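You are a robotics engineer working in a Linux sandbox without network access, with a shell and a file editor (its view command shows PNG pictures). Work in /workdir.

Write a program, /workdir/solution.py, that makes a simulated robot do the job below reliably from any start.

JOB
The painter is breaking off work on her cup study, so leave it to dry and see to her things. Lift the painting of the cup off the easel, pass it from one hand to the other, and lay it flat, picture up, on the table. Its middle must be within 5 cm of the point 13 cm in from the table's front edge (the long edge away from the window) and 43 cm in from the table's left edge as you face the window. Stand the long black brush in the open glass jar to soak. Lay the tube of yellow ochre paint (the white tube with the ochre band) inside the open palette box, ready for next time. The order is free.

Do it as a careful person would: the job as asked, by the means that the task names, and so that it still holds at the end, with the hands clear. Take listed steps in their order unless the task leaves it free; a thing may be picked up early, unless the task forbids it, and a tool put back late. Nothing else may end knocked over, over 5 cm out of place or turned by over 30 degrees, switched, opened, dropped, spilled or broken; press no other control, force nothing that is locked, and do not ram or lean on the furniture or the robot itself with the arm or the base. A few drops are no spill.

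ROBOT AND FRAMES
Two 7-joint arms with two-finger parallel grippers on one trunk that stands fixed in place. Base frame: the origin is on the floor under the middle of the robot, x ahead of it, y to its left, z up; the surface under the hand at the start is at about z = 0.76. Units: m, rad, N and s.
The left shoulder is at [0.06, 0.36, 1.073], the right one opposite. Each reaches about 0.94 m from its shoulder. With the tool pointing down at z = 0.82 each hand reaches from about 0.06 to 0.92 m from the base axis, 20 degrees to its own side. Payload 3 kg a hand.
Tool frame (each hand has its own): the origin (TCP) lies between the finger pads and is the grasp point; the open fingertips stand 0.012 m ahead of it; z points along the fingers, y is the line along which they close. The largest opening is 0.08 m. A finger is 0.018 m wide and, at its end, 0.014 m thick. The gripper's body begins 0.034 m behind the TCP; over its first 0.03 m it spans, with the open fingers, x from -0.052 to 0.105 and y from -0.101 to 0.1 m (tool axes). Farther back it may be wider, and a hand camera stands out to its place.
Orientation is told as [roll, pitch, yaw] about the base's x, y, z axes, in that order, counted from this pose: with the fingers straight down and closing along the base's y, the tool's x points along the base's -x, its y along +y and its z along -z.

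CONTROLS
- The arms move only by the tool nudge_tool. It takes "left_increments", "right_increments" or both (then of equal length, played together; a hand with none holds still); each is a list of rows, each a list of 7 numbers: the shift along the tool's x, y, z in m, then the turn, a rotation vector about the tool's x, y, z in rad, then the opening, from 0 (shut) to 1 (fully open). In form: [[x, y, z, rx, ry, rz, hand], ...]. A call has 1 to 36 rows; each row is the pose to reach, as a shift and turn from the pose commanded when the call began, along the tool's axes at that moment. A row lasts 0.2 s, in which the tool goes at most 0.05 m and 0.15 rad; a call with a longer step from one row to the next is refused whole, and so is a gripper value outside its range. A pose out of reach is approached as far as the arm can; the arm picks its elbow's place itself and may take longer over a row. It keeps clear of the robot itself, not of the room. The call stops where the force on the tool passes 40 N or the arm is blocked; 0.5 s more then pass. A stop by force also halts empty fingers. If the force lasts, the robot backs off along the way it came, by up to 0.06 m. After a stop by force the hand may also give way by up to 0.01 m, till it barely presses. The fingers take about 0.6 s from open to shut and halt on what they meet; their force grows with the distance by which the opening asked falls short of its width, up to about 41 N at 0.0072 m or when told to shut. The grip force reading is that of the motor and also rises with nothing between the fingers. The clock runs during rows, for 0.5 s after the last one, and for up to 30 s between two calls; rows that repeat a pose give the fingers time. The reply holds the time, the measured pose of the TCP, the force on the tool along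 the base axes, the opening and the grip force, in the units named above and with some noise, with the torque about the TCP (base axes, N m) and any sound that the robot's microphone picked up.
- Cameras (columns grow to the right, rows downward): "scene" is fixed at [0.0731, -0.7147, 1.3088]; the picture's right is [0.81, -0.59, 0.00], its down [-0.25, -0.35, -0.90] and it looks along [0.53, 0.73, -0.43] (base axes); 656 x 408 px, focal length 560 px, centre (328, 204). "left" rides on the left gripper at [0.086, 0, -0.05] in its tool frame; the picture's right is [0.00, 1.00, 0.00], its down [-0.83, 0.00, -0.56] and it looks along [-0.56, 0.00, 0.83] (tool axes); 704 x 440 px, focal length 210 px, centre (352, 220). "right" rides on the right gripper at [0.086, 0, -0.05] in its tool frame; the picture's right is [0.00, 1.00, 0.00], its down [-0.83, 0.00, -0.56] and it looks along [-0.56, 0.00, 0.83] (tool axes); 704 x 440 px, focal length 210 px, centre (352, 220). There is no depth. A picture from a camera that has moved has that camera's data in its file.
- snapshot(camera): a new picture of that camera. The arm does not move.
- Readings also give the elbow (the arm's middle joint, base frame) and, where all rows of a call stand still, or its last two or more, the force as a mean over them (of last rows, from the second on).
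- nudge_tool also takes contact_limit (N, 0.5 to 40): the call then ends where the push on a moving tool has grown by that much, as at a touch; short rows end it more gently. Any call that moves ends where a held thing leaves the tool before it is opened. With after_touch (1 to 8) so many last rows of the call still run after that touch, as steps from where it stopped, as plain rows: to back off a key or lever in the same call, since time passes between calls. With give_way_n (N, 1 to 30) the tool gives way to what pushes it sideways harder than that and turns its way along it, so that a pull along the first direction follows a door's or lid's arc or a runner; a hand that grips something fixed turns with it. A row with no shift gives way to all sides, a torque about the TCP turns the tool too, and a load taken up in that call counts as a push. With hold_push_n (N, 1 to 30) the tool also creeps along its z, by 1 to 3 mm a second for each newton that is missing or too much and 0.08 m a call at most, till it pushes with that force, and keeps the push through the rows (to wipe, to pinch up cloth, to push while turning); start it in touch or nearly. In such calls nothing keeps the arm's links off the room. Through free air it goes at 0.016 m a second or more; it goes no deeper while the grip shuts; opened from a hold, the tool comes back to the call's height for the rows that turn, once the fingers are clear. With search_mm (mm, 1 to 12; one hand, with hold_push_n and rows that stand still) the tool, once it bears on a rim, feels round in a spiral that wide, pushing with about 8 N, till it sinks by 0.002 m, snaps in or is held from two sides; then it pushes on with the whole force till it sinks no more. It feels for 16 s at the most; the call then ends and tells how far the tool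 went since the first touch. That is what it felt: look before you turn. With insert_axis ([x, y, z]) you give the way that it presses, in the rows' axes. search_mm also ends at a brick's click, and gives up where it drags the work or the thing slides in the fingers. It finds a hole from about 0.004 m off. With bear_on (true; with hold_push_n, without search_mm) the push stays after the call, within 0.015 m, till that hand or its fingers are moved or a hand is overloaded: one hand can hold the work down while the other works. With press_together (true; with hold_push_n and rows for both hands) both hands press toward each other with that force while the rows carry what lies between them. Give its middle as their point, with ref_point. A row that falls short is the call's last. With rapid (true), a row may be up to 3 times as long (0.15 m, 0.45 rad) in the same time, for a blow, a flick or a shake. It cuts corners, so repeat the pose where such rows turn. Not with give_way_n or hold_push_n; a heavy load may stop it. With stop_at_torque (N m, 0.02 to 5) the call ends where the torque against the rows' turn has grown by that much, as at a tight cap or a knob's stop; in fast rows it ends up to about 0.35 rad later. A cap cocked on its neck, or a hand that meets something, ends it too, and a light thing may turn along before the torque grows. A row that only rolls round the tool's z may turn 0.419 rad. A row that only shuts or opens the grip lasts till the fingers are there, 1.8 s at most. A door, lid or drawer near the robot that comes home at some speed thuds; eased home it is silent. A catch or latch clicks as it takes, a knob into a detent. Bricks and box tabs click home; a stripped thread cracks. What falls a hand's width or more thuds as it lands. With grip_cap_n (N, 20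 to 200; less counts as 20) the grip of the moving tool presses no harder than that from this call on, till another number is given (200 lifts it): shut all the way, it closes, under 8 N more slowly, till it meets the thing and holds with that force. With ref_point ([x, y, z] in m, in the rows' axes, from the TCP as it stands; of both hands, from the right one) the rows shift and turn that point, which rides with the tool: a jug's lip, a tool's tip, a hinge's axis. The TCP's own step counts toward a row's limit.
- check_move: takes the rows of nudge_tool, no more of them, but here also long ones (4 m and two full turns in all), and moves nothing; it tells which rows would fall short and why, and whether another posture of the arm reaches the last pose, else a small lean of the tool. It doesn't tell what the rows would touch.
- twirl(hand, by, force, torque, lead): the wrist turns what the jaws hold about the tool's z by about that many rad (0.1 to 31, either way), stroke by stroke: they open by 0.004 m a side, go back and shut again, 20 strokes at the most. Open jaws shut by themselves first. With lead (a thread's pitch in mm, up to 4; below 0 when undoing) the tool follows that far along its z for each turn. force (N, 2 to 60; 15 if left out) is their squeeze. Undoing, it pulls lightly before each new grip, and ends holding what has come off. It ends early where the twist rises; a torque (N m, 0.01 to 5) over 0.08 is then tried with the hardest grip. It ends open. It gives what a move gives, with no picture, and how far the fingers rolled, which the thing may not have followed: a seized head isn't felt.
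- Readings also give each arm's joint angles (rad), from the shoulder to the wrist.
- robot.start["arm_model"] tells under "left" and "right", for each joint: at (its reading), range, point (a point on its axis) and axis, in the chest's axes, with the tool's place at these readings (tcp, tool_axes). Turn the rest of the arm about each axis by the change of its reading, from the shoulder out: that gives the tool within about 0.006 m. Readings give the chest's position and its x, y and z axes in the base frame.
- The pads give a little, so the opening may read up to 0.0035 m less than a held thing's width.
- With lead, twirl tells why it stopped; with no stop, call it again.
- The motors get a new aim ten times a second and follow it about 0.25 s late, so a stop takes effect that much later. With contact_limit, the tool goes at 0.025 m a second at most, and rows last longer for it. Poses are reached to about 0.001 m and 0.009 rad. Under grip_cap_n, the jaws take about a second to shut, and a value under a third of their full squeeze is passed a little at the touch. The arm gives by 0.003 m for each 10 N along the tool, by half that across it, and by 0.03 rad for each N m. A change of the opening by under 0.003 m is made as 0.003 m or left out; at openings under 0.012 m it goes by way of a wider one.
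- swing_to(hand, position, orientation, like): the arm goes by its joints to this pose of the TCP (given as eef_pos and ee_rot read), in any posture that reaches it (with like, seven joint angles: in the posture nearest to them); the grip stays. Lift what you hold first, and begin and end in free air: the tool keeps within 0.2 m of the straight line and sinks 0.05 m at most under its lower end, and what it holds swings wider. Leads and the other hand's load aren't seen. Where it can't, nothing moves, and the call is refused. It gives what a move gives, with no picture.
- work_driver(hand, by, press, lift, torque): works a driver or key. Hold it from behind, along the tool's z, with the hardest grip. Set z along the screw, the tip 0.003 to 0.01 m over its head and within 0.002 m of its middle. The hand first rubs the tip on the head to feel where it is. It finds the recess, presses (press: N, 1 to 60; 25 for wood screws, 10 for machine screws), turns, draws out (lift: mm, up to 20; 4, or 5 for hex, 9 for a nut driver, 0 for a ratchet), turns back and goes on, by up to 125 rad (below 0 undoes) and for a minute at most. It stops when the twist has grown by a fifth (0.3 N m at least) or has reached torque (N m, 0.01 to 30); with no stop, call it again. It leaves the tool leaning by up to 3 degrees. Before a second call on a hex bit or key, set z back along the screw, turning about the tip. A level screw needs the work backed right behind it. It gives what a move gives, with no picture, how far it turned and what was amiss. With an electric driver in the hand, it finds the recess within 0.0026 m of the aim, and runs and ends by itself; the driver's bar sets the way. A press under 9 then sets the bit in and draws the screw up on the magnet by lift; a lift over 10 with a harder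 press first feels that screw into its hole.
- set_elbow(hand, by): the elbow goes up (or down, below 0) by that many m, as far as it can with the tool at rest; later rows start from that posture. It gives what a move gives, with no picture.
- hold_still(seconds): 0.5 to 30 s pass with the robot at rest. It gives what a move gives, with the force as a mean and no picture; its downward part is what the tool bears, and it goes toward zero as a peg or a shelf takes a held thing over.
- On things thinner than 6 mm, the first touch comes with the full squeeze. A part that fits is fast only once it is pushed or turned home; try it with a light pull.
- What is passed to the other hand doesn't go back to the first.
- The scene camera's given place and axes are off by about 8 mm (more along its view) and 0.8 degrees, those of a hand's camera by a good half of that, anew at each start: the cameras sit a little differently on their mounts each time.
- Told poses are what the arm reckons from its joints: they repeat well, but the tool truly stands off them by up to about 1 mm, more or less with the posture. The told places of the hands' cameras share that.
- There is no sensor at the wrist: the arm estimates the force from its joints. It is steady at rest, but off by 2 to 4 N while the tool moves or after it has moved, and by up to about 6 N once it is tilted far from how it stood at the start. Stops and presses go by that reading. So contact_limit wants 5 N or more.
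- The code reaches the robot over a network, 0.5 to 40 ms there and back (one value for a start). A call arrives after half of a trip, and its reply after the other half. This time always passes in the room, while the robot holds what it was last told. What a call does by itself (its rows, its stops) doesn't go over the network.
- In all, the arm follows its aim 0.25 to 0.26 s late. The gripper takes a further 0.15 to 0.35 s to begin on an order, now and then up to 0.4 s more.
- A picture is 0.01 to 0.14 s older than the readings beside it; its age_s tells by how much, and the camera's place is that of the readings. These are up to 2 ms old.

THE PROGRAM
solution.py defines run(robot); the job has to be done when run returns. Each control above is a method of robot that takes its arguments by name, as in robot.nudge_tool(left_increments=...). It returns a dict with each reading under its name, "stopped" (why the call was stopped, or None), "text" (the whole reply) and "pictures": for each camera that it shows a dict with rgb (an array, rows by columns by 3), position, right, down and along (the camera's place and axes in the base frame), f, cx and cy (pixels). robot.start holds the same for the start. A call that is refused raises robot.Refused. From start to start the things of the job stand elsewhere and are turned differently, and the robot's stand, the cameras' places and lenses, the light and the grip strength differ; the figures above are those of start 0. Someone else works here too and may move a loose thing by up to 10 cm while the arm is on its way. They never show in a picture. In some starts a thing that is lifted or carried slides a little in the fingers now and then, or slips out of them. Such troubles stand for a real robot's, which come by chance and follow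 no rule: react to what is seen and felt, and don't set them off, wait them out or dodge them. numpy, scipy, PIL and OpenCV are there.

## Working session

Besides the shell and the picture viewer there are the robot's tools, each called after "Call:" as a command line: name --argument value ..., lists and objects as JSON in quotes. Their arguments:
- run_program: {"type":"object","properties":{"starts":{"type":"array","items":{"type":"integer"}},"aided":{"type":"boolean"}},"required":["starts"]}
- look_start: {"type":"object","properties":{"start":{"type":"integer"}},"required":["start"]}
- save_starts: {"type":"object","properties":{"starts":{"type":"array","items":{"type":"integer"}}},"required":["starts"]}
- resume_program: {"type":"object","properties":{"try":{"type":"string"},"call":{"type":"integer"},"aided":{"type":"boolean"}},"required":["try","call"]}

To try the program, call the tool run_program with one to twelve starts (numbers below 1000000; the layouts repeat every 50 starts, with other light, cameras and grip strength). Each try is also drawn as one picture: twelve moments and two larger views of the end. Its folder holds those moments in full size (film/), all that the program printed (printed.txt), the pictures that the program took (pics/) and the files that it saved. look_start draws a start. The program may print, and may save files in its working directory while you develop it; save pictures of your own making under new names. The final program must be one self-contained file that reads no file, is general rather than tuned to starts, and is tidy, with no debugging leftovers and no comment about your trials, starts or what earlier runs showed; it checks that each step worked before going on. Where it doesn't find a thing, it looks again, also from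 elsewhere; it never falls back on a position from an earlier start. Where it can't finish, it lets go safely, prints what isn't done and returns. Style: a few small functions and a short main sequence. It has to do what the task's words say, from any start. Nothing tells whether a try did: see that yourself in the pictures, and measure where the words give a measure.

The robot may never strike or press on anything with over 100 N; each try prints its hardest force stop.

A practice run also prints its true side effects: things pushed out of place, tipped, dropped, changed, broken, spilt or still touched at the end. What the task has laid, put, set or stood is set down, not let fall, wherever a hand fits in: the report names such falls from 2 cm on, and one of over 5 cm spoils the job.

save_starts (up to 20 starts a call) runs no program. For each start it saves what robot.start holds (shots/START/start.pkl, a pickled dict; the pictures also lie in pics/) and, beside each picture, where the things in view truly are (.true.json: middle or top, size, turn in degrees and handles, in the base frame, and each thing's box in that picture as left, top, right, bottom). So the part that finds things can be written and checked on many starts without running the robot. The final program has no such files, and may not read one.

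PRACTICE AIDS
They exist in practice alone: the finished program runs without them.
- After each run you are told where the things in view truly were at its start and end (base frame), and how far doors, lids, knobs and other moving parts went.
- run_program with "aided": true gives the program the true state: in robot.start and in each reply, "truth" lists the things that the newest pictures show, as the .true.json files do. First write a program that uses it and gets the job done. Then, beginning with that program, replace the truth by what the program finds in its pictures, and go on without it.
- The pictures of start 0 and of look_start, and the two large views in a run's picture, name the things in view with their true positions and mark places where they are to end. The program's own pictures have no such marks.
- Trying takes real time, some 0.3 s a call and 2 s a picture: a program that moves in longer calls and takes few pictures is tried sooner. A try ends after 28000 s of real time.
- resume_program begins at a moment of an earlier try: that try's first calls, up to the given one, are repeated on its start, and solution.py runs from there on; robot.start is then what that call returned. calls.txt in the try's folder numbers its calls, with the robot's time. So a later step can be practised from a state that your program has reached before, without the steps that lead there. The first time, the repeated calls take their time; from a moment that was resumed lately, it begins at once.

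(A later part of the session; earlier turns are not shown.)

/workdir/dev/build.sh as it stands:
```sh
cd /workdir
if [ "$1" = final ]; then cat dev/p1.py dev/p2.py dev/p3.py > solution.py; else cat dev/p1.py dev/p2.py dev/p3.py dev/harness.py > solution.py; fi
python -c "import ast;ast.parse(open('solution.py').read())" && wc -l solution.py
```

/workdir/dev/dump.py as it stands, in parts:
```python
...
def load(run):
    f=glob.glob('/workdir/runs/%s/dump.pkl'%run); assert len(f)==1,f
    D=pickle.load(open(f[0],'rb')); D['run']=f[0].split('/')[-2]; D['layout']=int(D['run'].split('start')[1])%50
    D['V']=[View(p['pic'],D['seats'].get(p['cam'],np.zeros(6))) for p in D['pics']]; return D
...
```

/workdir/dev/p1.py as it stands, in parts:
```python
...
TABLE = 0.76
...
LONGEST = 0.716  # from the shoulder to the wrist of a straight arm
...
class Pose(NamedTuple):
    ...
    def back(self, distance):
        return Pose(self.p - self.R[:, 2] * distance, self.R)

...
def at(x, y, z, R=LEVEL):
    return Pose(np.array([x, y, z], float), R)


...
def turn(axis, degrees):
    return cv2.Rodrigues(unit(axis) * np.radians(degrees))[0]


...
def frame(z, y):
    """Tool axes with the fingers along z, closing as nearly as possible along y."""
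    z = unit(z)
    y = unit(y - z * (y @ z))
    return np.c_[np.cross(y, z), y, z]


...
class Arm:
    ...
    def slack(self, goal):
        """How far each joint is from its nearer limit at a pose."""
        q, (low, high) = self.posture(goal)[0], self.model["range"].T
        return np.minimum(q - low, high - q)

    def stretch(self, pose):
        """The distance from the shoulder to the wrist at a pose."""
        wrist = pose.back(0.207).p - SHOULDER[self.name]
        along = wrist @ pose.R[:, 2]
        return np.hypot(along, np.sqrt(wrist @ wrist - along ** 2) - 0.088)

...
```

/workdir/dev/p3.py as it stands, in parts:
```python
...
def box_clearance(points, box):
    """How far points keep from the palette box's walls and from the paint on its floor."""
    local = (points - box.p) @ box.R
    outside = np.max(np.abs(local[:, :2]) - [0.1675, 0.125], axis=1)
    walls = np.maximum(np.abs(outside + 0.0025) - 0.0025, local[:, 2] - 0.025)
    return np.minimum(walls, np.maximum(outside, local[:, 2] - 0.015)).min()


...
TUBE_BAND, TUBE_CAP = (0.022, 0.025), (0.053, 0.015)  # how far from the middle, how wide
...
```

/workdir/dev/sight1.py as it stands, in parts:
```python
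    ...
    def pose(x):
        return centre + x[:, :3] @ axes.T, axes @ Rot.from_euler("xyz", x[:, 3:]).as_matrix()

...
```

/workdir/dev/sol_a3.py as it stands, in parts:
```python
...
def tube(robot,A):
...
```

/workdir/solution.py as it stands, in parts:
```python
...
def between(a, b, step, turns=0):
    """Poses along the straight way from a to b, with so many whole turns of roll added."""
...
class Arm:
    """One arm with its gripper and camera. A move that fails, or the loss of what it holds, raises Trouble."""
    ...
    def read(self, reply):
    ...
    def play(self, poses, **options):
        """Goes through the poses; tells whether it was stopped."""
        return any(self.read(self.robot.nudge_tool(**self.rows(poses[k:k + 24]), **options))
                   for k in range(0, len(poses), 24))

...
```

Call:
run_program --starts '[3719,3769,3819,3869]'

```text
start 3719: the program ran to its end; ended at 122 s after 89 calls; force stops 0; side effects: canvas doesn't lie flat; picture: runs/034_start3719/film.png
truly, at the start (base frame, m): cup painting middle [0.868, 0.122, 0.86], turned -74.0 degrees; table front edge top [0.48, -0.15, 0.76], turned -90.0 degrees; long black flat brush middle [0.37, -0.37, 0.764], turned 85.0 degrees; wash jar top [0.73, 0.33, 0.764], turned -90.0 degrees; tube of yellow ochre paint middle [0.95, -0.277, 0.767], turned -90.0 degrees; palette top [0.683, -0.197, 0.764], turned 180.0 degrees; eraser middle [0.635, 0.3, 0.766], turned -80.0 degrees; brush wash jar middle [0.73, 0.33, 0.806], turned -90.0 degrees; blob of yellow paint middle [0.561, -0.267, 0.773], slid to -0.0 (shut 0.0, open 0.002); black paint rag middle [0.742, 0.107, 0.766], its own corners [[0.647, 0.234, 0.761], [0.68, -0.001, 0.762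], [0.845, -0.005, 0.761], [0.805, 0.195, 0.77]], 71% lying open; blob of yellow ochre paint middle [0.621, -0.26, 0.773], slid to -0.0 (shut 0.0, open 0.002); remote number seven key middle [0.67, -0.008, 0.78], slid to -0.0 (shut 0.0, open 0.001); remote number four key middle [0.685, -0.008, 0.78], slid to -0.0 (shut 0.0, open 0.001); remote number zero key middle [0.655, -0.021, 0.78], slid to -0.0 (shut 0.0, open 0.001); remote number eight key middle [0.67, -0.021, 0.78], slid to -0.0 (shut 0.0, open 0.001); palette box middle [0.683, -0.197, 0.777], turned 180.0 degrees
truly, at the end (base frame, m): cup painting middle [0.868, 0.122, 0.86], turned -74.0 degrees; table front edge top [0.48, -0.15, 0.76], turned -90.0 degrees; long black flat brush middle [0.37, -0.37, 0.764], turned 85.0 degrees; wash jar top [0.73, 0.33, 0.764], turned -90.0 degrees; tube of yellow ochre paint middle [0.664, -0.163, 0.777], turned -143.0 degrees; palette top [0.682, -0.197, 0.764], turned 180.0 degrees; eraser middle [0.635, 0.3, 0.766], turned -80.0 degrees; brush wash jar middle [0.73, 0.33, 0.806], turned -90.0 degrees
truly, parts that move: blob of yellow paint slides from 0 (shut) to 2 (open) mm: -0 at the start, -0 to -0 on the way, -0 at the end; blob of yellow ochre paint slides from 0 (shut) to 2 (open) mm: -0 at the start, -0 to -0 on the way, -0 at the end; remote number seven key slides from 0 (shut) to 1 (open) mm: -0 at the start, -0 to -0 on the way, -0 at the end; remote number four key slides from 0 (shut) to 1 (open) mm: -0 at the start, -0 to -0 on the way, -0 at the end; remote number zero key slides from 0 (shut) to 1 (open) mm: -0 at the start, -0 to -0 on the way, -0 at the end; remote number eight key slides from 0 (shut) to 1 (open) mm: -0 at the start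, -0 to -0 on the way, -0 at the end; blob of white paint slides from 0 (shut) to 2 (open) mm: -0 at the start, -0 to -0 on the way, -0 at the end; blob of crimson paint slides from 0 (shut) to 2 (open) mm: -0 at the start, -0 to -0 on the way, -0 at the end

start 3769: the program ran to its end; ended at 121 s after 89 calls; force stops 0; side effects: canvas doesn't lie flat; picture: runs/034_start3769/film.png
truly, at the start (base frame, m): cup painting middle [0.868, 0.122, 0.86], turned -74.0 degrees; table front edge top [0.48, -0.15, 0.76], turned -90.0 degrees; long black flat brush middle [0.37, -0.37, 0.764], turned 85.0 degrees; wash jar top [0.73, 0.33, 0.764], turned -90.0 degrees; tube of yellow ochre paint middle [0.95, -0.277, 0.767], turned -90.0 degrees; palette top [0.683, -0.197, 0.764], turned 180.0 degrees; blob of yellow paint middle [0.561, -0.267, 0.773], slid to -0.0 (shut 0.0, open 0.002); blob of yellow ochre paint middle [0.621, -0.26, 0.773], slid to -0.0 (shut 0.0, open 0.002); eraser middle [0.635, 0.3, 0.766], turned -80.0 degrees; black paint rag middle [0.742, 0.107, 0.766], its own corners [[0.647, 0.234, 0.761], [0.68, -0.001, 0.762], [0.845, -0.005, 0.761], [0.805, 0.195, 0.77]], 71% lying open; brush wash jar middle [0.73, 0.33, 0.806], turned -90.0 degrees; television remote middle [0.719, -0.021, 0.77], turned -90.0 degrees; blob of white paint middle [0.705, -0.287, 0.775], slid to -0.0 (shut 0.0, open 0.002); palette box middle [0.683, -0.197, 0.777], turned 180.0 degrees; blob of crimson paint middle [0.712, -0.269, 0.772], slid to -0.0 (shut 0.0, open 0.002); table easel middle [0.874, 0.125, 0.842], turned -74.0 degrees
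truly, at the end (base frame, m): cup painting middle [0.868, 0.122, 0.86], turned -74.0 degrees; table front edge top [0.48, -0.15, 0.76], turned -90.0 degrees; long black flat brush middle [0.37, -0.37, 0.764], turned 85.0 degrees; wash jar top [0.73, 0.33, 0.764], turned -90.0 degrees; tube of yellow ochre paint middle [0.668, -0.162, 0.777], turned -141.0 degrees; palette top [0.682, -0.197, 0.764], turned 180.0 degrees; eraser middle [0.635, 0.3, 0.766], turned -80.0 degrees; brush wash jar middle [0.73, 0.33, 0.806], turned -90.0 degrees
truly, parts that move: blob of yellow paint slides from 0 (shut) to 2 (open) mm: -0 at the start, -0 to -0 on the way, -0 at the end; blob of yellow ochre paint slides from 0 (shut) to 2 (open) mm: -0 at the start, -0 to -0 on the way, -0 at the end; blob of white paint slides from 0 (shut) to 2 (open) mm: -0 at the start, -0 to -0 on the way, -0 at the end; blob of crimson paint slides from 0 (shut) to 2 (open) mm: -0 at the start, -0 to -0 on the way, -0 at the end; blob of orange paint slides from 0 (shut) to 2 (open) mm: -0 at the start, -0 to -0 on the way, -0 at the end; blob of violet paint slides from 0 (shut) to 2 (open) mm: -0 at the start, -0 to -0 on the way, -0 at the end; blob of blue paint slides from 0 (shut) to 2 (open) mm: -0 at the start, -0 to -0 on the way, -0 at the end; blob of brown paint slides from 0 (shut) to 2 (open) mm: -0 at the start, -0 to -0 on the way, -0 at the end

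start 3819: the program ran to its end; ended at 156 s after 121 calls; force stops 0; side effects: canvas doesn't lie flat; picture: runs/034_start3819/film.png
truly, at the start (base frame, m): cup painting middle [0.868, 0.122, 0.86], turned -74.0 degrees; table front edge top [0.48, -0.15, 0.76], turned -90.0 degrees; long black flat brush middle [0.37, -0.37, 0.764], turned 85.0 degrees; wash jar top [0.73, 0.33, 0.764], turned -90.0 degrees; tube of yellow ochre paint middle [0.95, -0.277, 0.767], turned -90.0 degrees; palette top [0.683, -0.197, 0.764], turned 180.0 degrees; eraser middle [0.635, 0.3, 0.766], turned -80.0 degrees; brush wash jar middle [0.73, 0.33, 0.806], turned -90.0 degrees; blob of yellow paint middle [0.561, -0.267, 0.773], slid to -0.0 (shut 0.0, open 0.002); blob of yellow ochre paint middle [0.621, -0.26, 0.773], slid to -0.0 (shut 0.0, open 0.002); black paint rag middle [0.742, 0.107, 0.766], its own corners [[0.647, 0.234, 0.761], [0.68, -0.001, 0.762], [0.845, -0.005, 0.761], [0.805, 0.195, 0.77]], 71% lying open; remote number seven key middle [0.67, -0.008, 0.78], slid to -0.0 (shut 0.0, open 0.001); blob of white paint middle [0.705, -0.287, 0.775], slid to -0.0 (shut 0.0, open 0.002); remote number four key middle [0.685, -0.008, 0.78], slid to -0.0 (shut 0.0, open 0.001); remote number zero key middle [0.655, -0.021, 0.78], slid to -0.0 (shut 0.0, open 0.001); palette box middle [0.683, -0.197, 0.777], turned 180.0 degrees
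truly, at the end (base frame, m): cup painting middle [0.868, 0.122, 0.86], turned -74.0 degrees; table front edge top [0.48, -0.15, 0.76], turned -90.0 degrees; long black flat brush middle [0.37, -0.37, 0.764], turned 85.0 degrees; wash jar top [0.73, 0.33, 0.764], turned -90.0 degrees; tube of yellow ochre paint middle [0.659, -0.161, 0.777], turned -159.0 degrees; palette top [0.683, -0.197, 0.764], turned 180.0 degrees; eraser middle [0.635, 0.3, 0.766], turned -80.0 degrees; brush wash jar middle [0.73, 0.33, 0.806], turned -90.0 degrees
truly, parts that move: blob of yellow paint slides from 0 (shut) to 2 (open) mm: -0 at the start, -0 to -0 on the way, -0 at the end; blob of yellow ochre paint slides from 0 (shut) to 2 (open) mm: -0 at the start, -0 to -0 on the way, -0 at the end; remote number seven key slides from 0 (shut) to 1 (open) mm: -0 at the start, -0 to -0 on the way, -0 at the end; blob of white paint slides from 0 (shut) to 2 (open) mm: -0 at the start, -0 to -0 on the way, -0 at the end; remote number four key slides from 0 (shut) to 1 (open) mm: -0 at the start, -0 to -0 on the way, -0 at the end; remote number zero key slides from 0 (shut) to 1 (open) mm: -0 at the start, -0 to -0 on the way, -0 at the end; blob of crimson paint slides from 0 (shut) to 2 (open) mm: -0 at the start, -0 to -0 on the way, -0 at the end; blob of orange paint slides from 0 (shut) to 2 (open) mm: -0 at the start, -0 to -0 on the way, -0 at the end
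T stow_tube it slipped from the right hand

start 3869: the program ran to its end; ended at 171 s after 120 calls; force stops 0; side effects: canvas doesn't lie flat; picture: runs/034_start3869/film.png
truly, at the start (base frame, m): cup painting middle [0.868, 0.122, 0.86], turned -74.0 degrees; table front edge top [0.48, -0.15, 0.76], turned -90.0 degrees; long black flat brush middle [0.37, -0.37, 0.764], turned 85.0 degrees; wash jar top [0.73, 0.33, 0.764], turned -90.0 degrees; tube of yellow ochre paint middle [0.95, -0.277, 0.767], turned -90.0 degrees; palette top [0.683, -0.197, 0.764], turned 180.0 degrees; blob of yellow paint middle [0.561, -0.267, 0.773], slid to -0.0 (shut 0.0, open 0.002); blob of yellow ochre paint middle [0.621, -0.26, 0.773], slid to -0.0 (shut 0.0, open 0.002); eraser middle [0.635, 0.3, 0.766], turned -80.0 degrees; brush wash jar middle [0.73, 0.33, 0.806], turned -90.0 degrees; blob of white paint middle [0.705, -0.287, 0.775], slid to -0.0 (shut 0.0, open 0.002); black paint rag middle [0.742, 0.107, 0.766], its own corners [[0.647, 0.234, 0.761], [0.68, -0.001, 0.762], [0.845, -0.005, 0.761], [0.805, 0.195, 0.77]], 71% lying open; blob of crimson paint middle [0.712, -0.269, 0.772], slid to -0.0 (shut 0.0, open 0.002); palette box middle [0.683, -0.197, 0.777], turned 180.0 degrees; blob of orange paint middle [0.74, -0.278, 0.776], slid to -0.0 (shut 0.0, open 0.002); table easel middle [0.874, 0.125, 0.842], turned -74.0 degrees
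truly, at the end (base frame, m): cup painting middle [0.868, 0.122, 0.86], turned -74.0 degrees; table front edge top [0.48, -0.15, 0.76], turned -90.0 degrees; long black flat brush middle [0.37, -0.37, 0.764], turned 85.0 degrees; wash jar top [0.73, 0.33, 0.764], turned -90.0 degrees; tube of yellow ochre paint middle [0.677, -0.16, 0.777], turned -171.0 degrees; palette top [0.683, -0.197, 0.764], turned 180.0 degrees; can of picture varnish middle [0.635, 0.635, 0.834], turned -90.0 degrees; eraser middle [0.635, 0.3, 0.766], turned -80.0 degrees; brush wash jar middle [0.73, 0.33, 0.806], turned -90.0 degrees
truly, parts that move: blob of yellow paint slides from 0 (shut) to 2 (open) mm: -0 at the start, -0 to -0 on the way, -0 at the end; blob of yellow ochre paint slides from 0 (shut) to 2 (open) mm: -0 at the start, -0 to -0 on the way, -0 at the end; blob of white paint slides from 0 (shut) to 2 (open) mm: -0 at the start, -0 to -0 on the way, -0 at the end; blob of crimson paint slides from 0 (shut) to 2 (open) mm: -0 at the start, -0 to -0 on the way, -0 at the end; blob of orange paint slides from 0 (shut) to 2 (open) mm: -0 at the start, -0 to -0 on the way, -0 at the end; blob of violet paint slides from 0 (shut) to 2 (open) mm: -0 at the start, -0 to -0 on the way, -0 at the end; blob of blue paint slides from 0 (shut) to 2 (open) mm: -0 at the start, -0 to -0 on the way, -0 at the end; blob of brown paint slides from 0 (shut) to 2 (open) mm: -0 at the start, -0 to -0 on the way, -0 at the end
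T stow_tube it slipped from the right hand
```

```bash
cd /workdir; for d in runs/034*; do echo $d; sed -n '/== stow_tube/,$p' $d/log.txt | cut -c1-170; done; grep -n "" runs/034_start3819/calls.txt | sed -n '66,84p' | tr '\n' ';'
```

```text
runs/034_start3719
  62.5 == stow_tube
  69.0 find BOX find_box:525 [10, 11] 0.69 ok [ 0.685 -0.197  0.77 ] [  0.    0.  179.5] off 0.413
  73.6 find TUBE find_tube:784 [12] 0.89 ok [ 0.95  -0.277  0.767] [  0.   0. -90.] off 0.306
  86.8 find TUBE pick_tube:818 [13] 0.93 ok [ 0.949 -0.277  0.767] [  0.    0.  -92.9] off 0.006
  90.8   STOP right pick_tube:821 stopped in row 8 (right hand): the force on the tool changed by as muc [ 0.946 -0.291  0.785] o 0.0799
  90.8   feel r pick_tube:821 True [ 0.946 -0.291  0.785] o 0.0799 q [-0.02  1.45  0.23  0.7   0.65  0.33  1.88]
  94.0   grasp r pick_tube:822 None [ 0.946 -0.291  0.787] o 0.0207 q [-0.02  1.44  0.24  0.71  0.65  0.32  1.86]
 100.8 find BOX lay_tube:832 [14] 0.48 ok [ 0.682 -0.2    0.77 ] [   0.    0. -179.] off 0.007
 104.1   STOP right lay_tube:836 stopped in row 10 (right hand): the force on the tool changed by as mu [ 0.638 -0.178  0.797] o 0.0204
 104.1   feel r lay_tube:836 True [ 0.638 -0.178  0.797] o 0.0204 q [ 0.75  0.63 -0.42  2.08  2.59  0.46  0.49]
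 113.4 find BOXED_TUBE stow_tube:848 [15] 0.86 ok [ 0.662 -0.158  0.776] [   0.    -0.1 -139.9] off 0.014
runs/034_start3769
  60.1 == stow_tube
  66.3 find BOX find_box:525 [10, 11] 0.67 ok [ 0.685 -0.197  0.77 ] [  0.    0.  179.7] off 0.414
  71.5 find TUBE find_tube:784 [12] 0.84 ok [ 0.951 -0.276  0.767] [  0.    0.  -90.3] off 0.306
  85.3 find TUBE pick_tube:818 [13] 0.93 ok [ 0.949 -0.276  0.767] [  0.    0.  -92.7] off 0.006
  89.4   STOP right pick_tube:821 stopped in row 9 (right hand): the force on the tool changed by as muc [ 0.945 -0.289  0.786] o 0.08
  89.4   feel r pick_tube:821 True [ 0.945 -0.289  0.786] o 0.08 q [-0.03  1.45  0.26  0.7   0.61  0.33  1.9 ]
  93.7   grasp r pick_tube:822 None [ 0.946 -0.289  0.786] o 0.0238 q [-0.03  1.45  0.26  0.7   0.61  0.32  1.89]
 100.5 find BOX lay_tube:832 [14] 0.51 ok [ 0.682 -0.203  0.77 ] [   0.     0.  -179.2] off 0.008
 103.7   STOP right lay_tube:836 stopped in row 10 (right hand): the force on the tool changed by as mu [ 0.639 -0.177  0.797] o 0.0228
 103.7   feel r lay_tube:836 True [ 0.639 -0.177  0.797] o 0.0228 q [ 0.71  0.62 -0.38  2.08  2.58  0.44  0.47]
 112.6 find BOXED_TUBE stow_tube:848 [15] 0.85 ok [ 0.667 -0.156  0.776] [  -0.2   -0.1 -136.2] off 0.025
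runs/034_start3819
  59.1 == stow_tube
  65.4 find BOX find_box:525 [10, 11] 0.69 ok [ 0.684 -0.197  0.77 ] [  0.    0.  179.4] off 0.413
  70.0 find TUBE find_tube:784 [12] 0.91 ok [ 0.95  -0.274  0.767] [  0.   0. -88.] off 0.303
  83.1 find TUBE pick_tube:818 [13] 0.93 ok [ 0.948 -0.278  0.767] [  0.    0.  -92.3] off 0.012
  87.0   STOP right pick_tube:821 stopped in row 8 (right hand): the force on the tool changed by as muc [ 0.945 -0.289  0.786] o 0.0799
  87.0   feel r pick_tube:821 True [ 0.945 -0.289  0.786] o 0.0799 q [-0.03  1.45  0.26  0.7   0.65  0.36  1.83]
  88.8   grasp r pick_tube:822 None [ 0.945 -0.29   0.787] o 0.0205 q [-0.03  1.45  0.26  0.7   0.65  0.35  1.81]
  90.3 TROUBLE it slipped from the right hand
 106.1 == stow_tube
 112.8 find BOX find_box:525 [14, 15] 0.68 ok [ 0.684 -0.197  0.77 ] [  0.    0.  179.3] off 0.412
 117.3 find TUBE find_tube:784 [16] 0.90 ok [ 0.926 -0.307  0.767] [   0.    0. -160.] off 0.408
 127.8 find TUBE pick_tube:818 [17] 0.86 ok [ 0.926 -0.309  0.767] [   0.     0.  -160.2] off 0.002
 131.5   feel r pick_tube:821 False [ 0.904 -0.317  0.779] o 0.036 q [-0.04  1.46  0.25  0.52 -0.18  0.93 -0.3 ]
 133.0   grasp r pick_tube:822 None [ 0.904 -0.316  0.777] o 0.0261 q [-0.04  1.44  0.25  0.56 -0.18  0.91 -0.3 ]
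 138.8 find BOX lay_tube:832 [18] 0.58 ok [ 0.684 -0.197  0.77 ] [  0.    0.  179.6] off 0.001
 141.7   feel r lay_tube:836 False [ 0.636 -0.17   0.787] o 0.0261 q [ 0.14  0.61  0.13  2.14 -0.37  0.14  0.25]
 147.4 find BOXED_TUBE stow_tube:848 [19] 0.84 ok [ 0.659 -0.16   0.776] [  -0.    -0.1 -157. ] off 0.007
runs/034_start3869
  57.6 == stow_tube
  64.1 find BOX find_box:525 [10, 11] 0.72 ok [ 0.684 -0.199  0.77 ] [  0.    0.  179.3] off 0.411
  68.7 find TUBE find_tube:784 [12] 0.89 ok [ 0.948 -0.279  0.767] [  0.    0.  -91.9] off 0.308
  81.8 find TUBE pick_tube:818 [13] 0.93 ok [ 0.949 -0.278  0.767] [  0.    0.  -92.4] off 0.002
  86.0   STOP right pick_tube:821 stopped in row 9 (right hand): the force on the tool changed by as muc [ 0.942 -0.292  0.786] o 0.08
  86.0   feel r pick_tube:821 True [ 0.942 -0.292  0.786] o 0.08 q [-0.03  1.42  0.26  0.77  0.64  0.27  1.89]
  89.7   grasp r pick_tube:822 None [ 0.943 -0.292  0.788] o 0.0211 q [-0.03  1.41  0.26  0.77  0.64  0.27  1.88]
  89.7 TROUBLE it slipped from the right hand
 105.6 == stow_tube
 113.4 find BOX find_box:525 [14, 15] 0.72 ok [ 0.684 -0.199  0.77 ] [  0.    0.  179.2] off 0.411
 118.1 find TUBE find_tube:784 [16] 0.88 ok [ 0.972 -0.277  0.767] [   0.     0.  -149.9] off 0.433
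 135.3 find TUBE pick_tube:818 [17] 0.91 ok [ 0.972 -0.279  0.767] [   0.     0.  -149.7] off 0.002
 139.1   feel r pick_tube:821 False [ 0.951 -0.286  0.777] o 0.0441 q [-0.11  1.68  0.69  0.44 -0.82  0.35 -3.09]
 141.2   grasp r pick_tube:822 None [ 0.951 -0.286  0.776] o 0.0242 q [-0.11  1.69  0.68  0.44 -0.82  0.34 -3.08]
 147.6 find BOX lay_tube:832 [18] 0.50 ok [ 0.686 -0.199  0.77 ] [  0.    0.  179.1] off 0.002
 150.6   feel r lay_tube:836 False [ 0.633 -0.168  0.785] o 0.0242 q [-0.46  0.79  0.72  2.09 -2.52  0.51 -0.97]
 161.6 find BOXED_TUBE stow_tube:848 [19] 0.82 ok [ 0.678 -0.161  0.776] [   0.3   -0.1 -173.5] off 0.024
66:66 76.0 s check_move;67:67 80.9 s nudge_tool;68:68 82.0 s nudge_tool;69:69 83.1 s hold_still;70:70 83.1 s snapshot;71:71 84.5 s nudge_tool;72:72 87.0 s nudge_tool;73:73 88.8 s nudge_tool;74:74 90.3 s nudge_tool;75:75 92.6 s nudge_tool;76:76 94.1 s nudge_tool;77:77 95.7 s nudge_tool;78:78 97.4 s nudge_tool;79:79 100.9 s swing_to;80:80 102.6 s nudge_tool;81:81 104.9 s swing_to;82:82 106.1 s nudge_tool;83:83 106.1 s check_move;84:84 108.7 s nudge_tool;
```

```bash
cd /workdir; sh dev/build.sh final; cat >> solution.py <<'E'

def run(robot):
    np.set_printoptions(precision=4, suppress=True, linewidth=190)
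    import pickle
    robot.start.setdefault("arm_model", pickle.load(open('/workdir/shots/19/start.pkl','rb'))["arm_model"]) if "arm_model" not in robot.start else None
    arm = Arm(robot, "right")
    arm.asked_opening = 0.08
    top = arm.pose
    print(top.p, top.R[:, 2], top.R[:, 1])
    for d in (0.02, 0.03, 0.033, 0.035, 0.036, 0.037, 0.038, 0.039, 0.040, 0.041, 0.042):
        arm.play(between(arm.pose, top - Z * d, 0.003))
        r = robot.hold_still(seconds=0.5); arm.read(r)
        print(d, arm.pose.p, r["right_contact_force"], r["right_wrist_torque"])
        if abs(r["right_contact_force"][2]) > 22: break
    from PIL import Image
    for c in ("scene", "left", "right"):
        Image.fromarray(robot.snapshot(camera=c)["pictures"][c]["rgb"]).save("my_%s.png" % c)
E
```

```text
891 solution.py
```

Call:
resume_program --try "034_start3819" --call 71

```text
start 3819: the program ran to its end; ended at 107 s after 25 calls; force stops 0; side effects: palette is still touched; canvas doesn't lie flat; picture: runs/035_start3819/film.png
truly, at the start (base frame, m): cup painting middle [0.868, 0.122, 0.86], turned -74.0 degrees; table front edge top [0.48, -0.15, 0.76], turned -90.0 degrees; long black flat brush middle [0.37, -0.37, 0.764], turned 85.0 degrees; wash jar top [0.73, 0.33, 0.764], turned -90.0 degrees; tube of yellow ochre paint middle [0.95, -0.277, 0.767], turned -90.0 degrees; palette top [0.683, -0.197, 0.764], turned 180.0 degrees; eraser middle [0.635, 0.3, 0.766], turned -80.0 degrees; brush wash jar middle [0.73, 0.33, 0.806], turned -90.0 degrees; blob of yellow paint middle [0.561, -0.267, 0.773], slid to -0.0 (shut 0.0, open 0.002); blob of yellow ochre paint middle [0.621, -0.26, 0.773], slid to -0.0 (shut 0.0, open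 0.002); black paint rag middle [0.742, 0.107, 0.766], its own corners [[0.647, 0.234, 0.761], [0.68, -0.001, 0.762], [0.845, -0.005, 0.761], [0.805, 0.195, 0.77]], 71% lying open; remote number seven key middle [0.67, -0.008, 0.78], slid to -0.0 (shut 0.0, open 0.001); blob of white paint middle [0.705, -0.287, 0.775], slid to -0.0 (shut 0.0, open 0.002); remote number four key middle [0.685, -0.008, 0.78], slid to -0.0 (shut 0.0, open 0.001); remote number zero key middle [0.655, -0.021, 0.78], slid to -0.0 (shut 0.0, open 0.001); palette box middle [0.683, -0.197, 0.777], turned 180.0 degrees
truly, at the end (base frame, m): cup painting middle [0.868, 0.122, 0.86], turned -74.0 degrees; table front edge top [0.48, -0.15, 0.76], turned -90.0 degrees; long black flat brush middle [0.37, -0.37, 0.764], turned 85.0 degrees; tube of yellow ochre paint middle [0.95, -0.277, 0.767], turned -90.0 degrees; palette top [0.682, -0.197, 0.764], turned 180.0 degrees; belly of the yellow ochre paint tube middle [0.95, -0.281, 0.773], turned to 0.0 degrees (shut 0.0, open 4.0); cap of the yellow ochre paint tube middle [0.95, -0.327, 0.773], turned -90.0 degrees; blob of blue paint middle [0.818, -0.259, 0.774], slid to -0.0 (shut 0.0, open 0.002); blob of brown paint middle [0.818, -0.21, 0.773], slid to -0.0 (shut 0.0, open 0.002); belly of the white paint tube middle [1.01, -0.44, 0.773], turned to 0.0 degrees (shut 0.0, open 4.0); blob of violet paint middle [0.781, -0.289, 0.774], slid to -0.0 (shut 0.0, open 0.002); tube of white paint middle [1.01, -0.436, 0.767], turned -78.0 degrees; blob of orange paint middle [0.739, -0.278, 0.776], slid to -0.0 (shut 0.0, open 0.002); red round brush middle [0.773, -0.454, 0.763], turned -2.0 degrees; blob of white paint middle [0.704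, -0.287, 0.775], slid to -0.0 (shut 0.0, open 0.002); wide green brush middle [0.761, -0.494, 0.767], turned -3.0 degrees
truly, parts that move: blob of yellow paint slides from 0 (shut) to 2 (open) mm: -0 at the start, -0 to -0 on the way, -0 at the end; blob of yellow ochre paint slides from 0 (shut) to 2 (open) mm: -0 at the start, -0 to -0 on the way, -0 at the end; remote number seven key slides from 0 (shut) to 1 (open) mm: -0 at the start, -0 to -0 on the way, -0 at the end; blob of white paint slides from 0 (shut) to 2 (open) mm: -0 at the start, -0 to -0 on the way, -0 at the end; remote number four key slides from 0 (shut) to 1 (open) mm: -0 at the start, -0 to -0 on the way, -0 at the end; remote number zero key slides from 0 (shut) to 1 (open) mm: -0 at the start, -0 to -0 on the way, -0 at the end; blob of crimson paint slides from 0 (shut) to 2 (open) mm: -0 at the start, -0 to -0 on the way, -0 at the end; blob of orange paint slides from 0 (shut) to 2 (open) mm: -0 at the start, -0 to -0 on the way, -0 at the end
[ 0.9449 -0.2899  0.822 ] [ 0.6354  0.387  -0.6682] [ 0.5919 -0.7998  0.0996]
0.02 [ 0.9448 -0.2894  0.8021] [0.8, -0.8, 0.1] [0.2, 0.08, 0.16]
0.03 [ 0.9449 -0.2902  0.7916] [-0.4, 0.5, 0.7] [0.04, 0.11, 0.09]
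0.033 [ 0.9452 -0.2896  0.7894] [-0.6, 0.4, 0.9] [0.05, 0.06, 0.05]
0.035 [ 0.9445 -0.2899  0.7868] [-0.6, -0.7, -0.6] [0.15, -0.03, 0.13]
0.036 [ 0.9455 -0.2903  0.7862] [0.7, -2.7, 1.3] [0.25, 0.19, 0.22]
0.037 [ 0.9444 -0.2899  0.7856] [1.8, -3.2, 2.6] [0.37, 0.29, 0.19]
0.038 [ 0.9451 -0.2901  0.7853] [1.8, -2.6, 4.2] [0.5, 0.51, 0.17]
0.039 [ 0.9454 -0.2896  0.7849] [1.0, -1.0, 6.3] [0.5, 0.67, 0.09]
0.04 [ 0.9452 -0.2898  0.7846] [4.7, -0.2, 9.6] [0.64, 1.08, -0.08]
0.041 [ 0.9449 -0.2898  0.7836] [1.8, 1.5, 15.4] [0.94, 1.56, -0.13]
0.042 [ 0.9452 -0.2901  0.7841] [1.3, 3.3, 21.7] [1.17, 2.12, -0.3]
```

```bash
cd /workdir; sh dev/build.sh; cat > /tmp/v3.py <<'E'
exec(open('/tmp/t2.py').read().split("if __name__=='__main__':\n  L")[0])
hp0=hand_points
def hand_points(op): return np.r_[hp0(op),[(x*(1+ (-.034-z)*7),y,z) for x in(.02,-.02) for y in(.1,-.1) for z in np.arange(-.038,-.075,-.004)]]
R=arm(19,'right'); box=Pose(np.array([.683,-.197,.77]),turn(Z,180)); tube=Pose(np.array([.95,-.277,.767]),turn(Z,-90))
g=Pose(np.array([.945,-.29,.7865]),frame(np.array([.6354,.387,-.6682]),np.array([.5919,-.7998,.0996])))
print('at first touch: old %.4f new %.4f'%(box_clearance(hp0(.08)@g.R.T+g.p,box),box_clearance(hand_points(.08)@g.R.T+g.p,box)))
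res=[]
for (along,width),skew,tilt,lean,side in itertools.product((TUBE_BAND,TUBE_CAP),range(-75,76,5),range(-60,61,5),range(-15,16,5),(1,-1)):
    pinched = tube @ at(along - abs(skew) * 2e-4, 0, 0.004, turn(Z, skew))
    Rm = tube.R @ turn(X, lean) @ turn(Z, skew) @ frame(-Z, side * Y) @ turn(Y, tilt)
    op=(width + 0.018 * abs(pinched.R[:, 0] @ tube.R[:, 1])) / np.cos(np.radians(skew)) + 0.011
    if op>.084: continue
    op=min(op,.08)
    grip, hand = Pose(pinched.p, Rm).back(0.007), hand_points(op) @ Rm.T
    grip += Z * max(TABLE + 0.002 - grip.p[2] - hand[:, 2].min(), 0)
    o,c=R.stretch(grip)-LONGEST,box_clearance(hand+grip.p,box)
    if o<.004 and c>-.004 and grip.p[2]<.786 and Rm[2,0]>-.27:
        tips=np.array([(x,s*op/2,.012) for s in(1,-1) for x in(.009,-.009)])@grip.R.T+grip.p
        print(along,skew,tilt,lean,side,'op %.3f over %.4f clear %.4f z %.3f'%(op,o,c,grip.p[2]),'sl6 %.2f'%R.slack(grip)[6],((tips-tube.p)[:,2]*1000).round(0))
E
python /tmp/v3.py
```

```text
951 solution.py
at first touch: old 0.0038 new -0.0019
0.022 -55 25 15 1 op 0.080 over 0.0019 clear 0.0008 z 0.785 sl6 -0.14 [20.  9.  8. -3.]
0.022 -55 30 15 1 op 0.080 over -0.0021 clear -0.0014 z 0.785 sl6 0.06 [21.  9.  9. -3.]
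0.022 -55 35 10 1 op 0.080 over -0.0001 clear -0.0012 z 0.782 sl6 0.08 [17.  4.  9. -4.]
0.022 -55 35 15 1 op 0.080 over -0.0048 clear -0.0020 z 0.785 sl6 0.29 [22.  9. 10. -3.]
0.022 -55 40 5 1 op 0.080 over 0.0020 clear -0.0013 z 0.780 sl6 0.08 [12. -0.  8. -4.]
0.022 -55 40 10 1 op 0.080 over -0.0030 clear -0.0025 z 0.782 sl6 0.29 [18.  4. 10. -4.]
0.022 -55 40 15 1 op 0.080 over -0.0064 clear -0.0029 z 0.784 sl6 0.52 [23.  9. 11. -3.]
0.022 -55 45 5 1 op 0.080 over -0.0011 clear -0.0023 z 0.779 sl6 0.28 [13. -0.  9. -4.]
0.022 -55 45 10 1 op 0.080 over -0.0053 clear -0.0016 z 0.783 sl6 0.51 [20.  6. 13. -2.]
0.022 -55 50 0 1 op 0.080 over 0.0003 clear -0.0025 z 0.779 sl6 0.27 [11. -3. 11. -3.]
0.022 -55 50 5 1 op 0.080 over -0.0044 clear -0.0013 z 0.784 sl6 0.50 [19.  4. 15.  0.]
0.022 -55 55 -5 1 op 0.080 over 0.0010 clear 0.0007 z 0.780 sl6 0.25 [11. -3. 15.  1.]
0.022 -55 55 0 1 op 0.080 over -0.0035 clear -0.0014 z 0.784 sl6 0.48 [17.  3. 17.  3.]
0.022 -55 60 -10 1 op 0.080 over 0.0015 clear 0.0043 z 0.782 sl6 0.23 [11. -3. 19.  5.]
0.022 -55 60 -5 1 op 0.080 over -0.0030 clear 0.0016 z 0.786 sl6 0.46 [17.  2. 21.  6.]
0.022 -50 25 15 1 op 0.071 over 0.0040 clear -0.0013 z 0.785 sl6 -0.05 [20.  9.  8. -3.]
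0.022 -50 30 15 1 op 0.071 over -0.0000 clear -0.0025 z 0.785 sl6 0.15 [21.  9.  9. -3.]
0.022 -50 35 10 1 op 0.071 over 0.0027 clear -0.0021 z 0.782 sl6 0.14 [17.  5.  9. -3.]
0.022 -50 35 15 1 op 0.071 over -0.0028 clear -0.0034 z 0.785 sl6 0.36 [22.  9. 10. -3.]
0.022 -50 40 10 1 op 0.071 over -0.0003 clear -0.0014 z 0.782 sl6 0.34 [18.  5. 10. -3.]
0.022 -50 45 5 1 op 0.071 over 0.0023 clear -0.0014 z 0.779 sl6 0.31 [13. -0.  9. -4.]
0.022 -50 50 5 1 op 0.071 over -0.0011 clear -0.0021 z 0.784 sl6 0.51 [19.  4. 15.  0.]
0.022 -50 55 0 1 op 0.071 over 0.0004 clear -0.0021 z 0.784 sl6 0.47 [17.  3. 17.  3.]
0.022 -50 60 -5 1 op 0.071 over 0.0015 clear 0.0006 z 0.786 sl6 0.44 [18.  3. 22.  7.]
0.022 -45 30 15 1 op 0.064 over 0.0027 clear -0.0030 z 0.785 sl6 0.21 [21.  9.  9. -2.]
0.022 -45 50 5 1 op 0.064 over 0.0035 clear -0.0031 z 0.783 sl6 0.49 [18.  4. 14. -0.]
0.022 50 35 15 -1 op 0.071 over 0.0038 clear 0.0027 z 0.785 sl6 2.00 [10. -3. 22.  9.]
0.022 50 40 15 -1 op 0.071 over 0.0022 clear -0.0015 z 0.785 sl6 2.16 [11. -3. 23.  9.]
0.022 55 30 15 -1 op 0.080 over 0.0031 clear 0.0120 z 0.785 sl6 1.79 [ 9. -3. 21.  9.]
0.022 55 35 15 -1 op 0.080 over 0.0004 clear 0.0092 z 0.785 sl6 1.98 [10. -3. 22.  9.]
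0.022 55 40 10 -1 op 0.080 over 0.0033 clear 0.0071 z 0.782 sl6 1.94 [10. -4. 18.  4.]
0.022 55 40 15 -1 op 0.080 over -0.0014 clear 0.0068 z 0.784 sl6 2.16 [11. -3. 23.  9.]
0.022 55 45 10 -1 op 0.080 over 0.0009 clear 0.0047 z 0.783 sl6 2.11 [13. -2. 20.  6.]
0.022 55 50 5 -1 op 0.080 over 0.0030 clear 0.0049 z 0.784 sl6 2.06 [15.  0. 19.  4.]
0.053 -60 25 15 1 op 0.072 over -0.0006 clear 0.0033 z 0.783 sl6 -0.18 [17.  6.  8. -3.]
0.053 -60 30 10 1 op 0.072 over 0.0011 clear 0.0029 z 0.781 sl6 -0.15 [14.  2.  7. -4.]
0.053 -60 30 15 1 op 0.072 over -0.0046 clear -0.0010 z 0.783 sl6 0.04 [18.  6.  9. -3.]
0.053 -60 35 5 1 op 0.072 over 0.0029 clear 0.0044 z 0.779 sl6 -0.14 [10. -1.  7. -4.]
0.053 -60 35 10 1 op 0.072 over -0.0030 clear 0.0007 z 0.781 sl6 0.06 [15.  2.  9. -4.]
0.053 -60 35 15 1 op 0.072 over -0.0071 clear -0.0018 z 0.783 sl6 0.27 [19.  6. 10. -3.]
0.053 -60 40 5 1 op 0.072 over -0.0014 clear 0.0008 z 0.779 sl6 0.07 [11. -1.  8. -4.]
0.053 -60 40 10 1 op 0.072 over -0.0057 clear -0.0014 z 0.781 sl6 0.28 [16.  2. 10. -4.]
0.053 -60 40 15 1 op 0.072 over -0.0087 clear -0.0013 z 0.784 sl6 0.52 [21.  7. 12. -2.]
0.053 -60 45 0 1 op 0.072 over 0.0002 clear 0.0015 z 0.777 sl6 0.06 [ 8. -5.  8. -5.]
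0.053 -60 45 5 1 op 0.072 over -0.0043 clear -0.0012 z 0.779 sl6 0.28 [12. -1.  9. -4.]
0.053 -60 45 10 1 op 0.072 over -0.0082 clear -0.0018 z 0.784 sl6 0.52 [20.  6. 14. -1.]
0.053 -60 50 -5 1 op 0.072 over 0.0007 clear 0.0050 z 0.779 sl6 0.06 [ 8. -4. 12. -1.]
0.053 -60 50 0 1 op 0.072 over -0.0035 clear -0.0007 z 0.779 sl6 0.28 [11. -3. 11. -3.]
0.053 -60 50 5 1 op 0.072 over -0.0077 clear -0.0020 z 0.784 sl6 0.51 [19.  4. 16.  1.]
0.053 -60 55 -10 1 op 0.072 over 0.0010 clear 0.0085 z 0.781 sl6 0.06 [ 9. -4. 15.  2.]
0.053 -60 55 -5 1 op 0.072 over -0.0031 clear 0.0026 z 0.780 sl6 0.27 [11. -3. 14.  0.]
0.053 -60 55 0 1 op 0.072 over -0.0071 clear -0.0006 z 0.784 sl6 0.50 [17.  3. 17.  3.]
0.053 -60 60 -15 1 op 0.072 over 0.0013 clear 0.0119 z 0.783 sl6 0.05 [10. -3. 19.  6.]
0.053 -60 60 -10 1 op 0.072 over -0.0027 clear 0.0061 z 0.781 sl6 0.26 [11. -3. 17.  3.]
0.053 -60 60 -5 1 op 0.072 over -0.0069 clear 0.0027 z 0.785 sl6 0.48 [17.  3. 21.  6.]
0.053 -55 25 15 1 op 0.063 over 0.0012 clear -0.0003 z 0.784 sl6 -0.07 [17.  6.  8. -3.]
0.053 -55 30 10 1 op 0.063 over 0.0035 clear 0.0004 z 0.781 sl6 -0.06 [14.  3.  7. -4.]
0.053 -55 30 15 1 op 0.063 over -0.0028 clear -0.0014 z 0.784 sl6 0.13 [18.  6.  9. -3.]
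0.053 -55 35 10 1 op 0.063 over -0.0007 clear -0.0012 z 0.781 sl6 0.14 [15.  3.  9. -4.]
0.053 -55 35 15 1 op 0.063 over -0.0055 clear -0.0020 z 0.783 sl6 0.35 [20.  6. 10. -3.]
0.053 -55 40 5 1 op 0.063 over 0.0016 clear -0.0013 z 0.779 sl6 0.13 [11. -1.  8. -4.]
0.053 -55 40 10 1 op 0.063 over -0.0036 clear -0.0025 z 0.781 sl6 0.35 [16.  3. 10. -4.]
0.053 -55 40 15 1 op 0.063 over -0.0072 clear -0.0039 z 0.783 sl6 0.57 [21.  7. 11. -3.]
0.053 -55 45 0 1 op 0.063 over 0.0038 clear -0.0010 z 0.777 sl6 0.11 [ 8. -5.  8. -5.]
0.053 -55 45 5 1 op 0.063 over -0.0016 clear -0.0023 z 0.779 sl6 0.33 [12. -1.  9. -4.]
0.053 -55 45 10 1 op 0.063 over -0.0062 clear -0.0016 z 0.783 sl6 0.56 [20.  5. 13. -1.]
0.053 -55 50 0 1 op 0.063 over -0.0001 clear -0.0025 z 0.779 sl6 0.31 [11. -3. 11. -3.]
0.053 -55 50 5 1 op 0.063 over -0.0051 clear -0.0013 z 0.784 sl6 0.54 [19.  4. 15.  1.]
0.053 -55 55 -5 1 op 0.063 over 0.0008 clear 0.0007 z 0.780 sl6 0.29 [11. -3. 14.  0.]
0.053 -55 55 0 1 op 0.063 over -0.0040 clear -0.0014 z 0.784 sl6 0.51 [17.  3. 17.  3.]
0.053 -55 60 -10 1 op 0.063 over 0.0015 clear 0.0043 z 0.782 sl6 0.26 [12. -3. 18.  4.]
0.053 -55 60 -5 1 op 0.063 over -0.0033 clear 0.0016 z 0.786 sl6 0.49 [18.  3. 21.  6.]
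0.053 -50 25 15 1 op 0.056 over 0.0035 clear -0.0013 z 0.784 sl6 0.01 [17.  7.  8. -3.]
0.053 -50 30 15 1 op 0.056 over -0.0004 clear -0.0025 z 0.784 sl6 0.21 [18.  7.  9. -3.]
0.053 -50 35 10 1 op 0.056 over 0.0024 clear -0.0021 z 0.782 sl6 0.19 [15.  3.  9. -3.]
0.053 -50 35 15 1 op 0.056 over -0.0032 clear -0.0034 z 0.784 sl6 0.41 [20.  7. 10. -3.]
0.053 -50 40 10 1 op 0.056 over -0.0005 clear -0.0023 z 0.781 sl6 0.39 [16.  3. 10. -3.]
0.053 -50 45 5 1 op 0.056 over 0.0022 clear -0.0014 z 0.779 sl6 0.35 [12. -1.  9. -4.]
0.053 -50 50 5 1 op 0.056 over -0.0013 clear -0.0021 z 0.784 sl6 0.54 [18.  4. 15.  1.]
0.053 -50 55 0 1 op 0.056 over 0.0006 clear -0.0021 z 0.784 sl6 0.49 [17.  3. 17.  3.]
0.053 -50 60 -5 1 op 0.056 over 0.0018 clear 0.0006 z 0.786 sl6 0.45 [18.  3. 21.  6.]
0.053 -45 30 15 1 op 0.050 over 0.0025 clear -0.0038 z 0.784 sl6 0.26 [18.  7.  9. -2.]
0.053 -45 50 5 1 op 0.050 over 0.0039 clear -0.0031 z 0.783 sl6 0.51 [18.  4. 15.  0.]
0.053 45 40 15 -1 op 0.050 over 0.0030 clear 0.0190 z 0.783 sl6 2.18 [11. -2. 20.  7.]
0.053 50 30 15 -1 op 0.056 over 0.0031 clear 0.0246 z 0.784 sl6 1.84 [ 9. -3. 18.  7.]
0.053 50 35 15 -1 op 0.056 over 0.0005 clear 0.0239 z 0.784 sl6 2.02 [10. -3. 20.  7.]
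0.053 50 40 10 -1 op 0.056 over 0.0040 clear 0.0237 z 0.781 sl6 1.97 [10. -3. 16.  3.]
0.053 50 40 15 -1 op 0.056 over -0.0012 clear 0.0235 z 0.783 sl6 2.19 [11. -3. 21.  7.]
0.053 50 45 10 -1 op 0.056 over 0.0016 clear 0.0232 z 0.783 sl6 2.13 [13. -1. 19.  5.]
0.053 55 30 15 -1 op 0.063 over 0.0002 clear 0.0270 z 0.784 sl6 1.79 [ 9. -3. 18.  6.]
0.053 55 35 10 -1 op 0.063 over 0.0029 clear 0.0274 z 0.781 sl6 1.77 [ 9. -4. 15.  3.]
0.053 55 35 15 -1 op 0.063 over -0.0026 clear 0.0273 z 0.783 sl6 1.99 [10. -3. 20.  6.]
0.053 55 40 10 -1 op 0.063 over -0.0000 clear 0.0263 z 0.781 sl6 1.96 [10. -4. 16.  3.]
0.053 55 40 15 -1 op 0.063 over -0.0044 clear 0.0263 z 0.783 sl6 2.18 [11. -3. 21.  7.]
0.053 55 45 5 -1 op 0.063 over 0.0027 clear 0.0259 z 0.779 sl6 1.92 [ 9. -4. 12. -1.]
0.053 55 45 10 -1 op 0.063 over -0.0027 clear 0.0255 z 0.783 sl6 2.15 [13. -1. 20.  5.]
0.053 55 50 5 -1 op 0.063 over -0.0009 clear 0.0253 z 0.784 sl6 2.11 [15.  1. 19.  4.]
0.053 55 55 0 -1 op 0.063 over 0.0008 clear 0.0253 z 0.784 sl6 2.06 [17.  3. 17.  3.]
0.053 55 60 -5 -1 op 0.063 over 0.0021 clear 0.0255 z 0.786 sl6 2.02 [21.  6. 18.  3.]
0.053 60 25 15 -1 op 0.072 over 0.0018 clear 0.0250 z 0.783 sl6 1.52 [ 8. -3. 17.  6.]
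0.053 60 30 15 -1 op 0.072 over -0.0022 clear 0.0247 z 0.783 sl6 1.73 [ 9. -3. 18.  6.]
0.053 60 35 10 -1 op 0.072 over -0.0001 clear 0.0250 z 0.781 sl6 1.72 [ 9. -4. 15.  2.]
0.053 60 35 15 -1 op 0.072 over -0.0049 clear 0.0249 z 0.783 sl6 1.94 [10. -3. 19.  6.]
0.053 60 40 5 -1 op 0.072 over 0.0020 clear 0.0252 z 0.779 sl6 1.71 [ 8. -4. 11. -1.]
0.053 60 40 10 -1 op 0.072 over -0.0031 clear 0.0251 z 0.781 sl6 1.93 [10. -4. 16.  2.]
0.053 60 40 15 -1 op 0.072 over -0.0069 clear 0.0256 z 0.784 sl6 2.16 [12. -2. 21.  7.]
0.053 60 45 5 -1 op 0.072 over -0.0012 clear 0.0252 z 0.779 sl6 1.91 [ 9. -4. 12. -1.]
0.053 60 45 10 -1 op 0.072 over -0.0059 clear 0.0258 z 0.784 sl6 2.14 [14. -1. 20.  6.]
0.053 60 50 0 -1 op 0.072 over 0.0002 clear 0.0252 z 0.779 sl6 1.88 [11. -3. 11. -3.]
0.053 60 50 5 -1 op 0.072 over -0.0048 clear 0.0258 z 0.784 sl6 2.11 [16.  1. 19.  4.]
0.053 60 55 -5 -1 op 0.072 over 0.0011 clear 0.0252 z 0.780 sl6 1.85 [14.  0. 11. -3.]
0.053 60 55 0 -1 op 0.072 over -0.0037 clear 0.0257 z 0.784 sl6 2.08 [17.  3. 17.  3.]
0.053 60 60 -10 -1 op 0.072 over 0.0019 clear 0.0250 z 0.781 sl6 1.83 [17.  3. 11. -3.]
0.053 60 60 -5 -1 op 0.072 over -0.0030 clear 0.0256 z 0.785 sl6 2.06 [21.  6. 17.  3.]
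```

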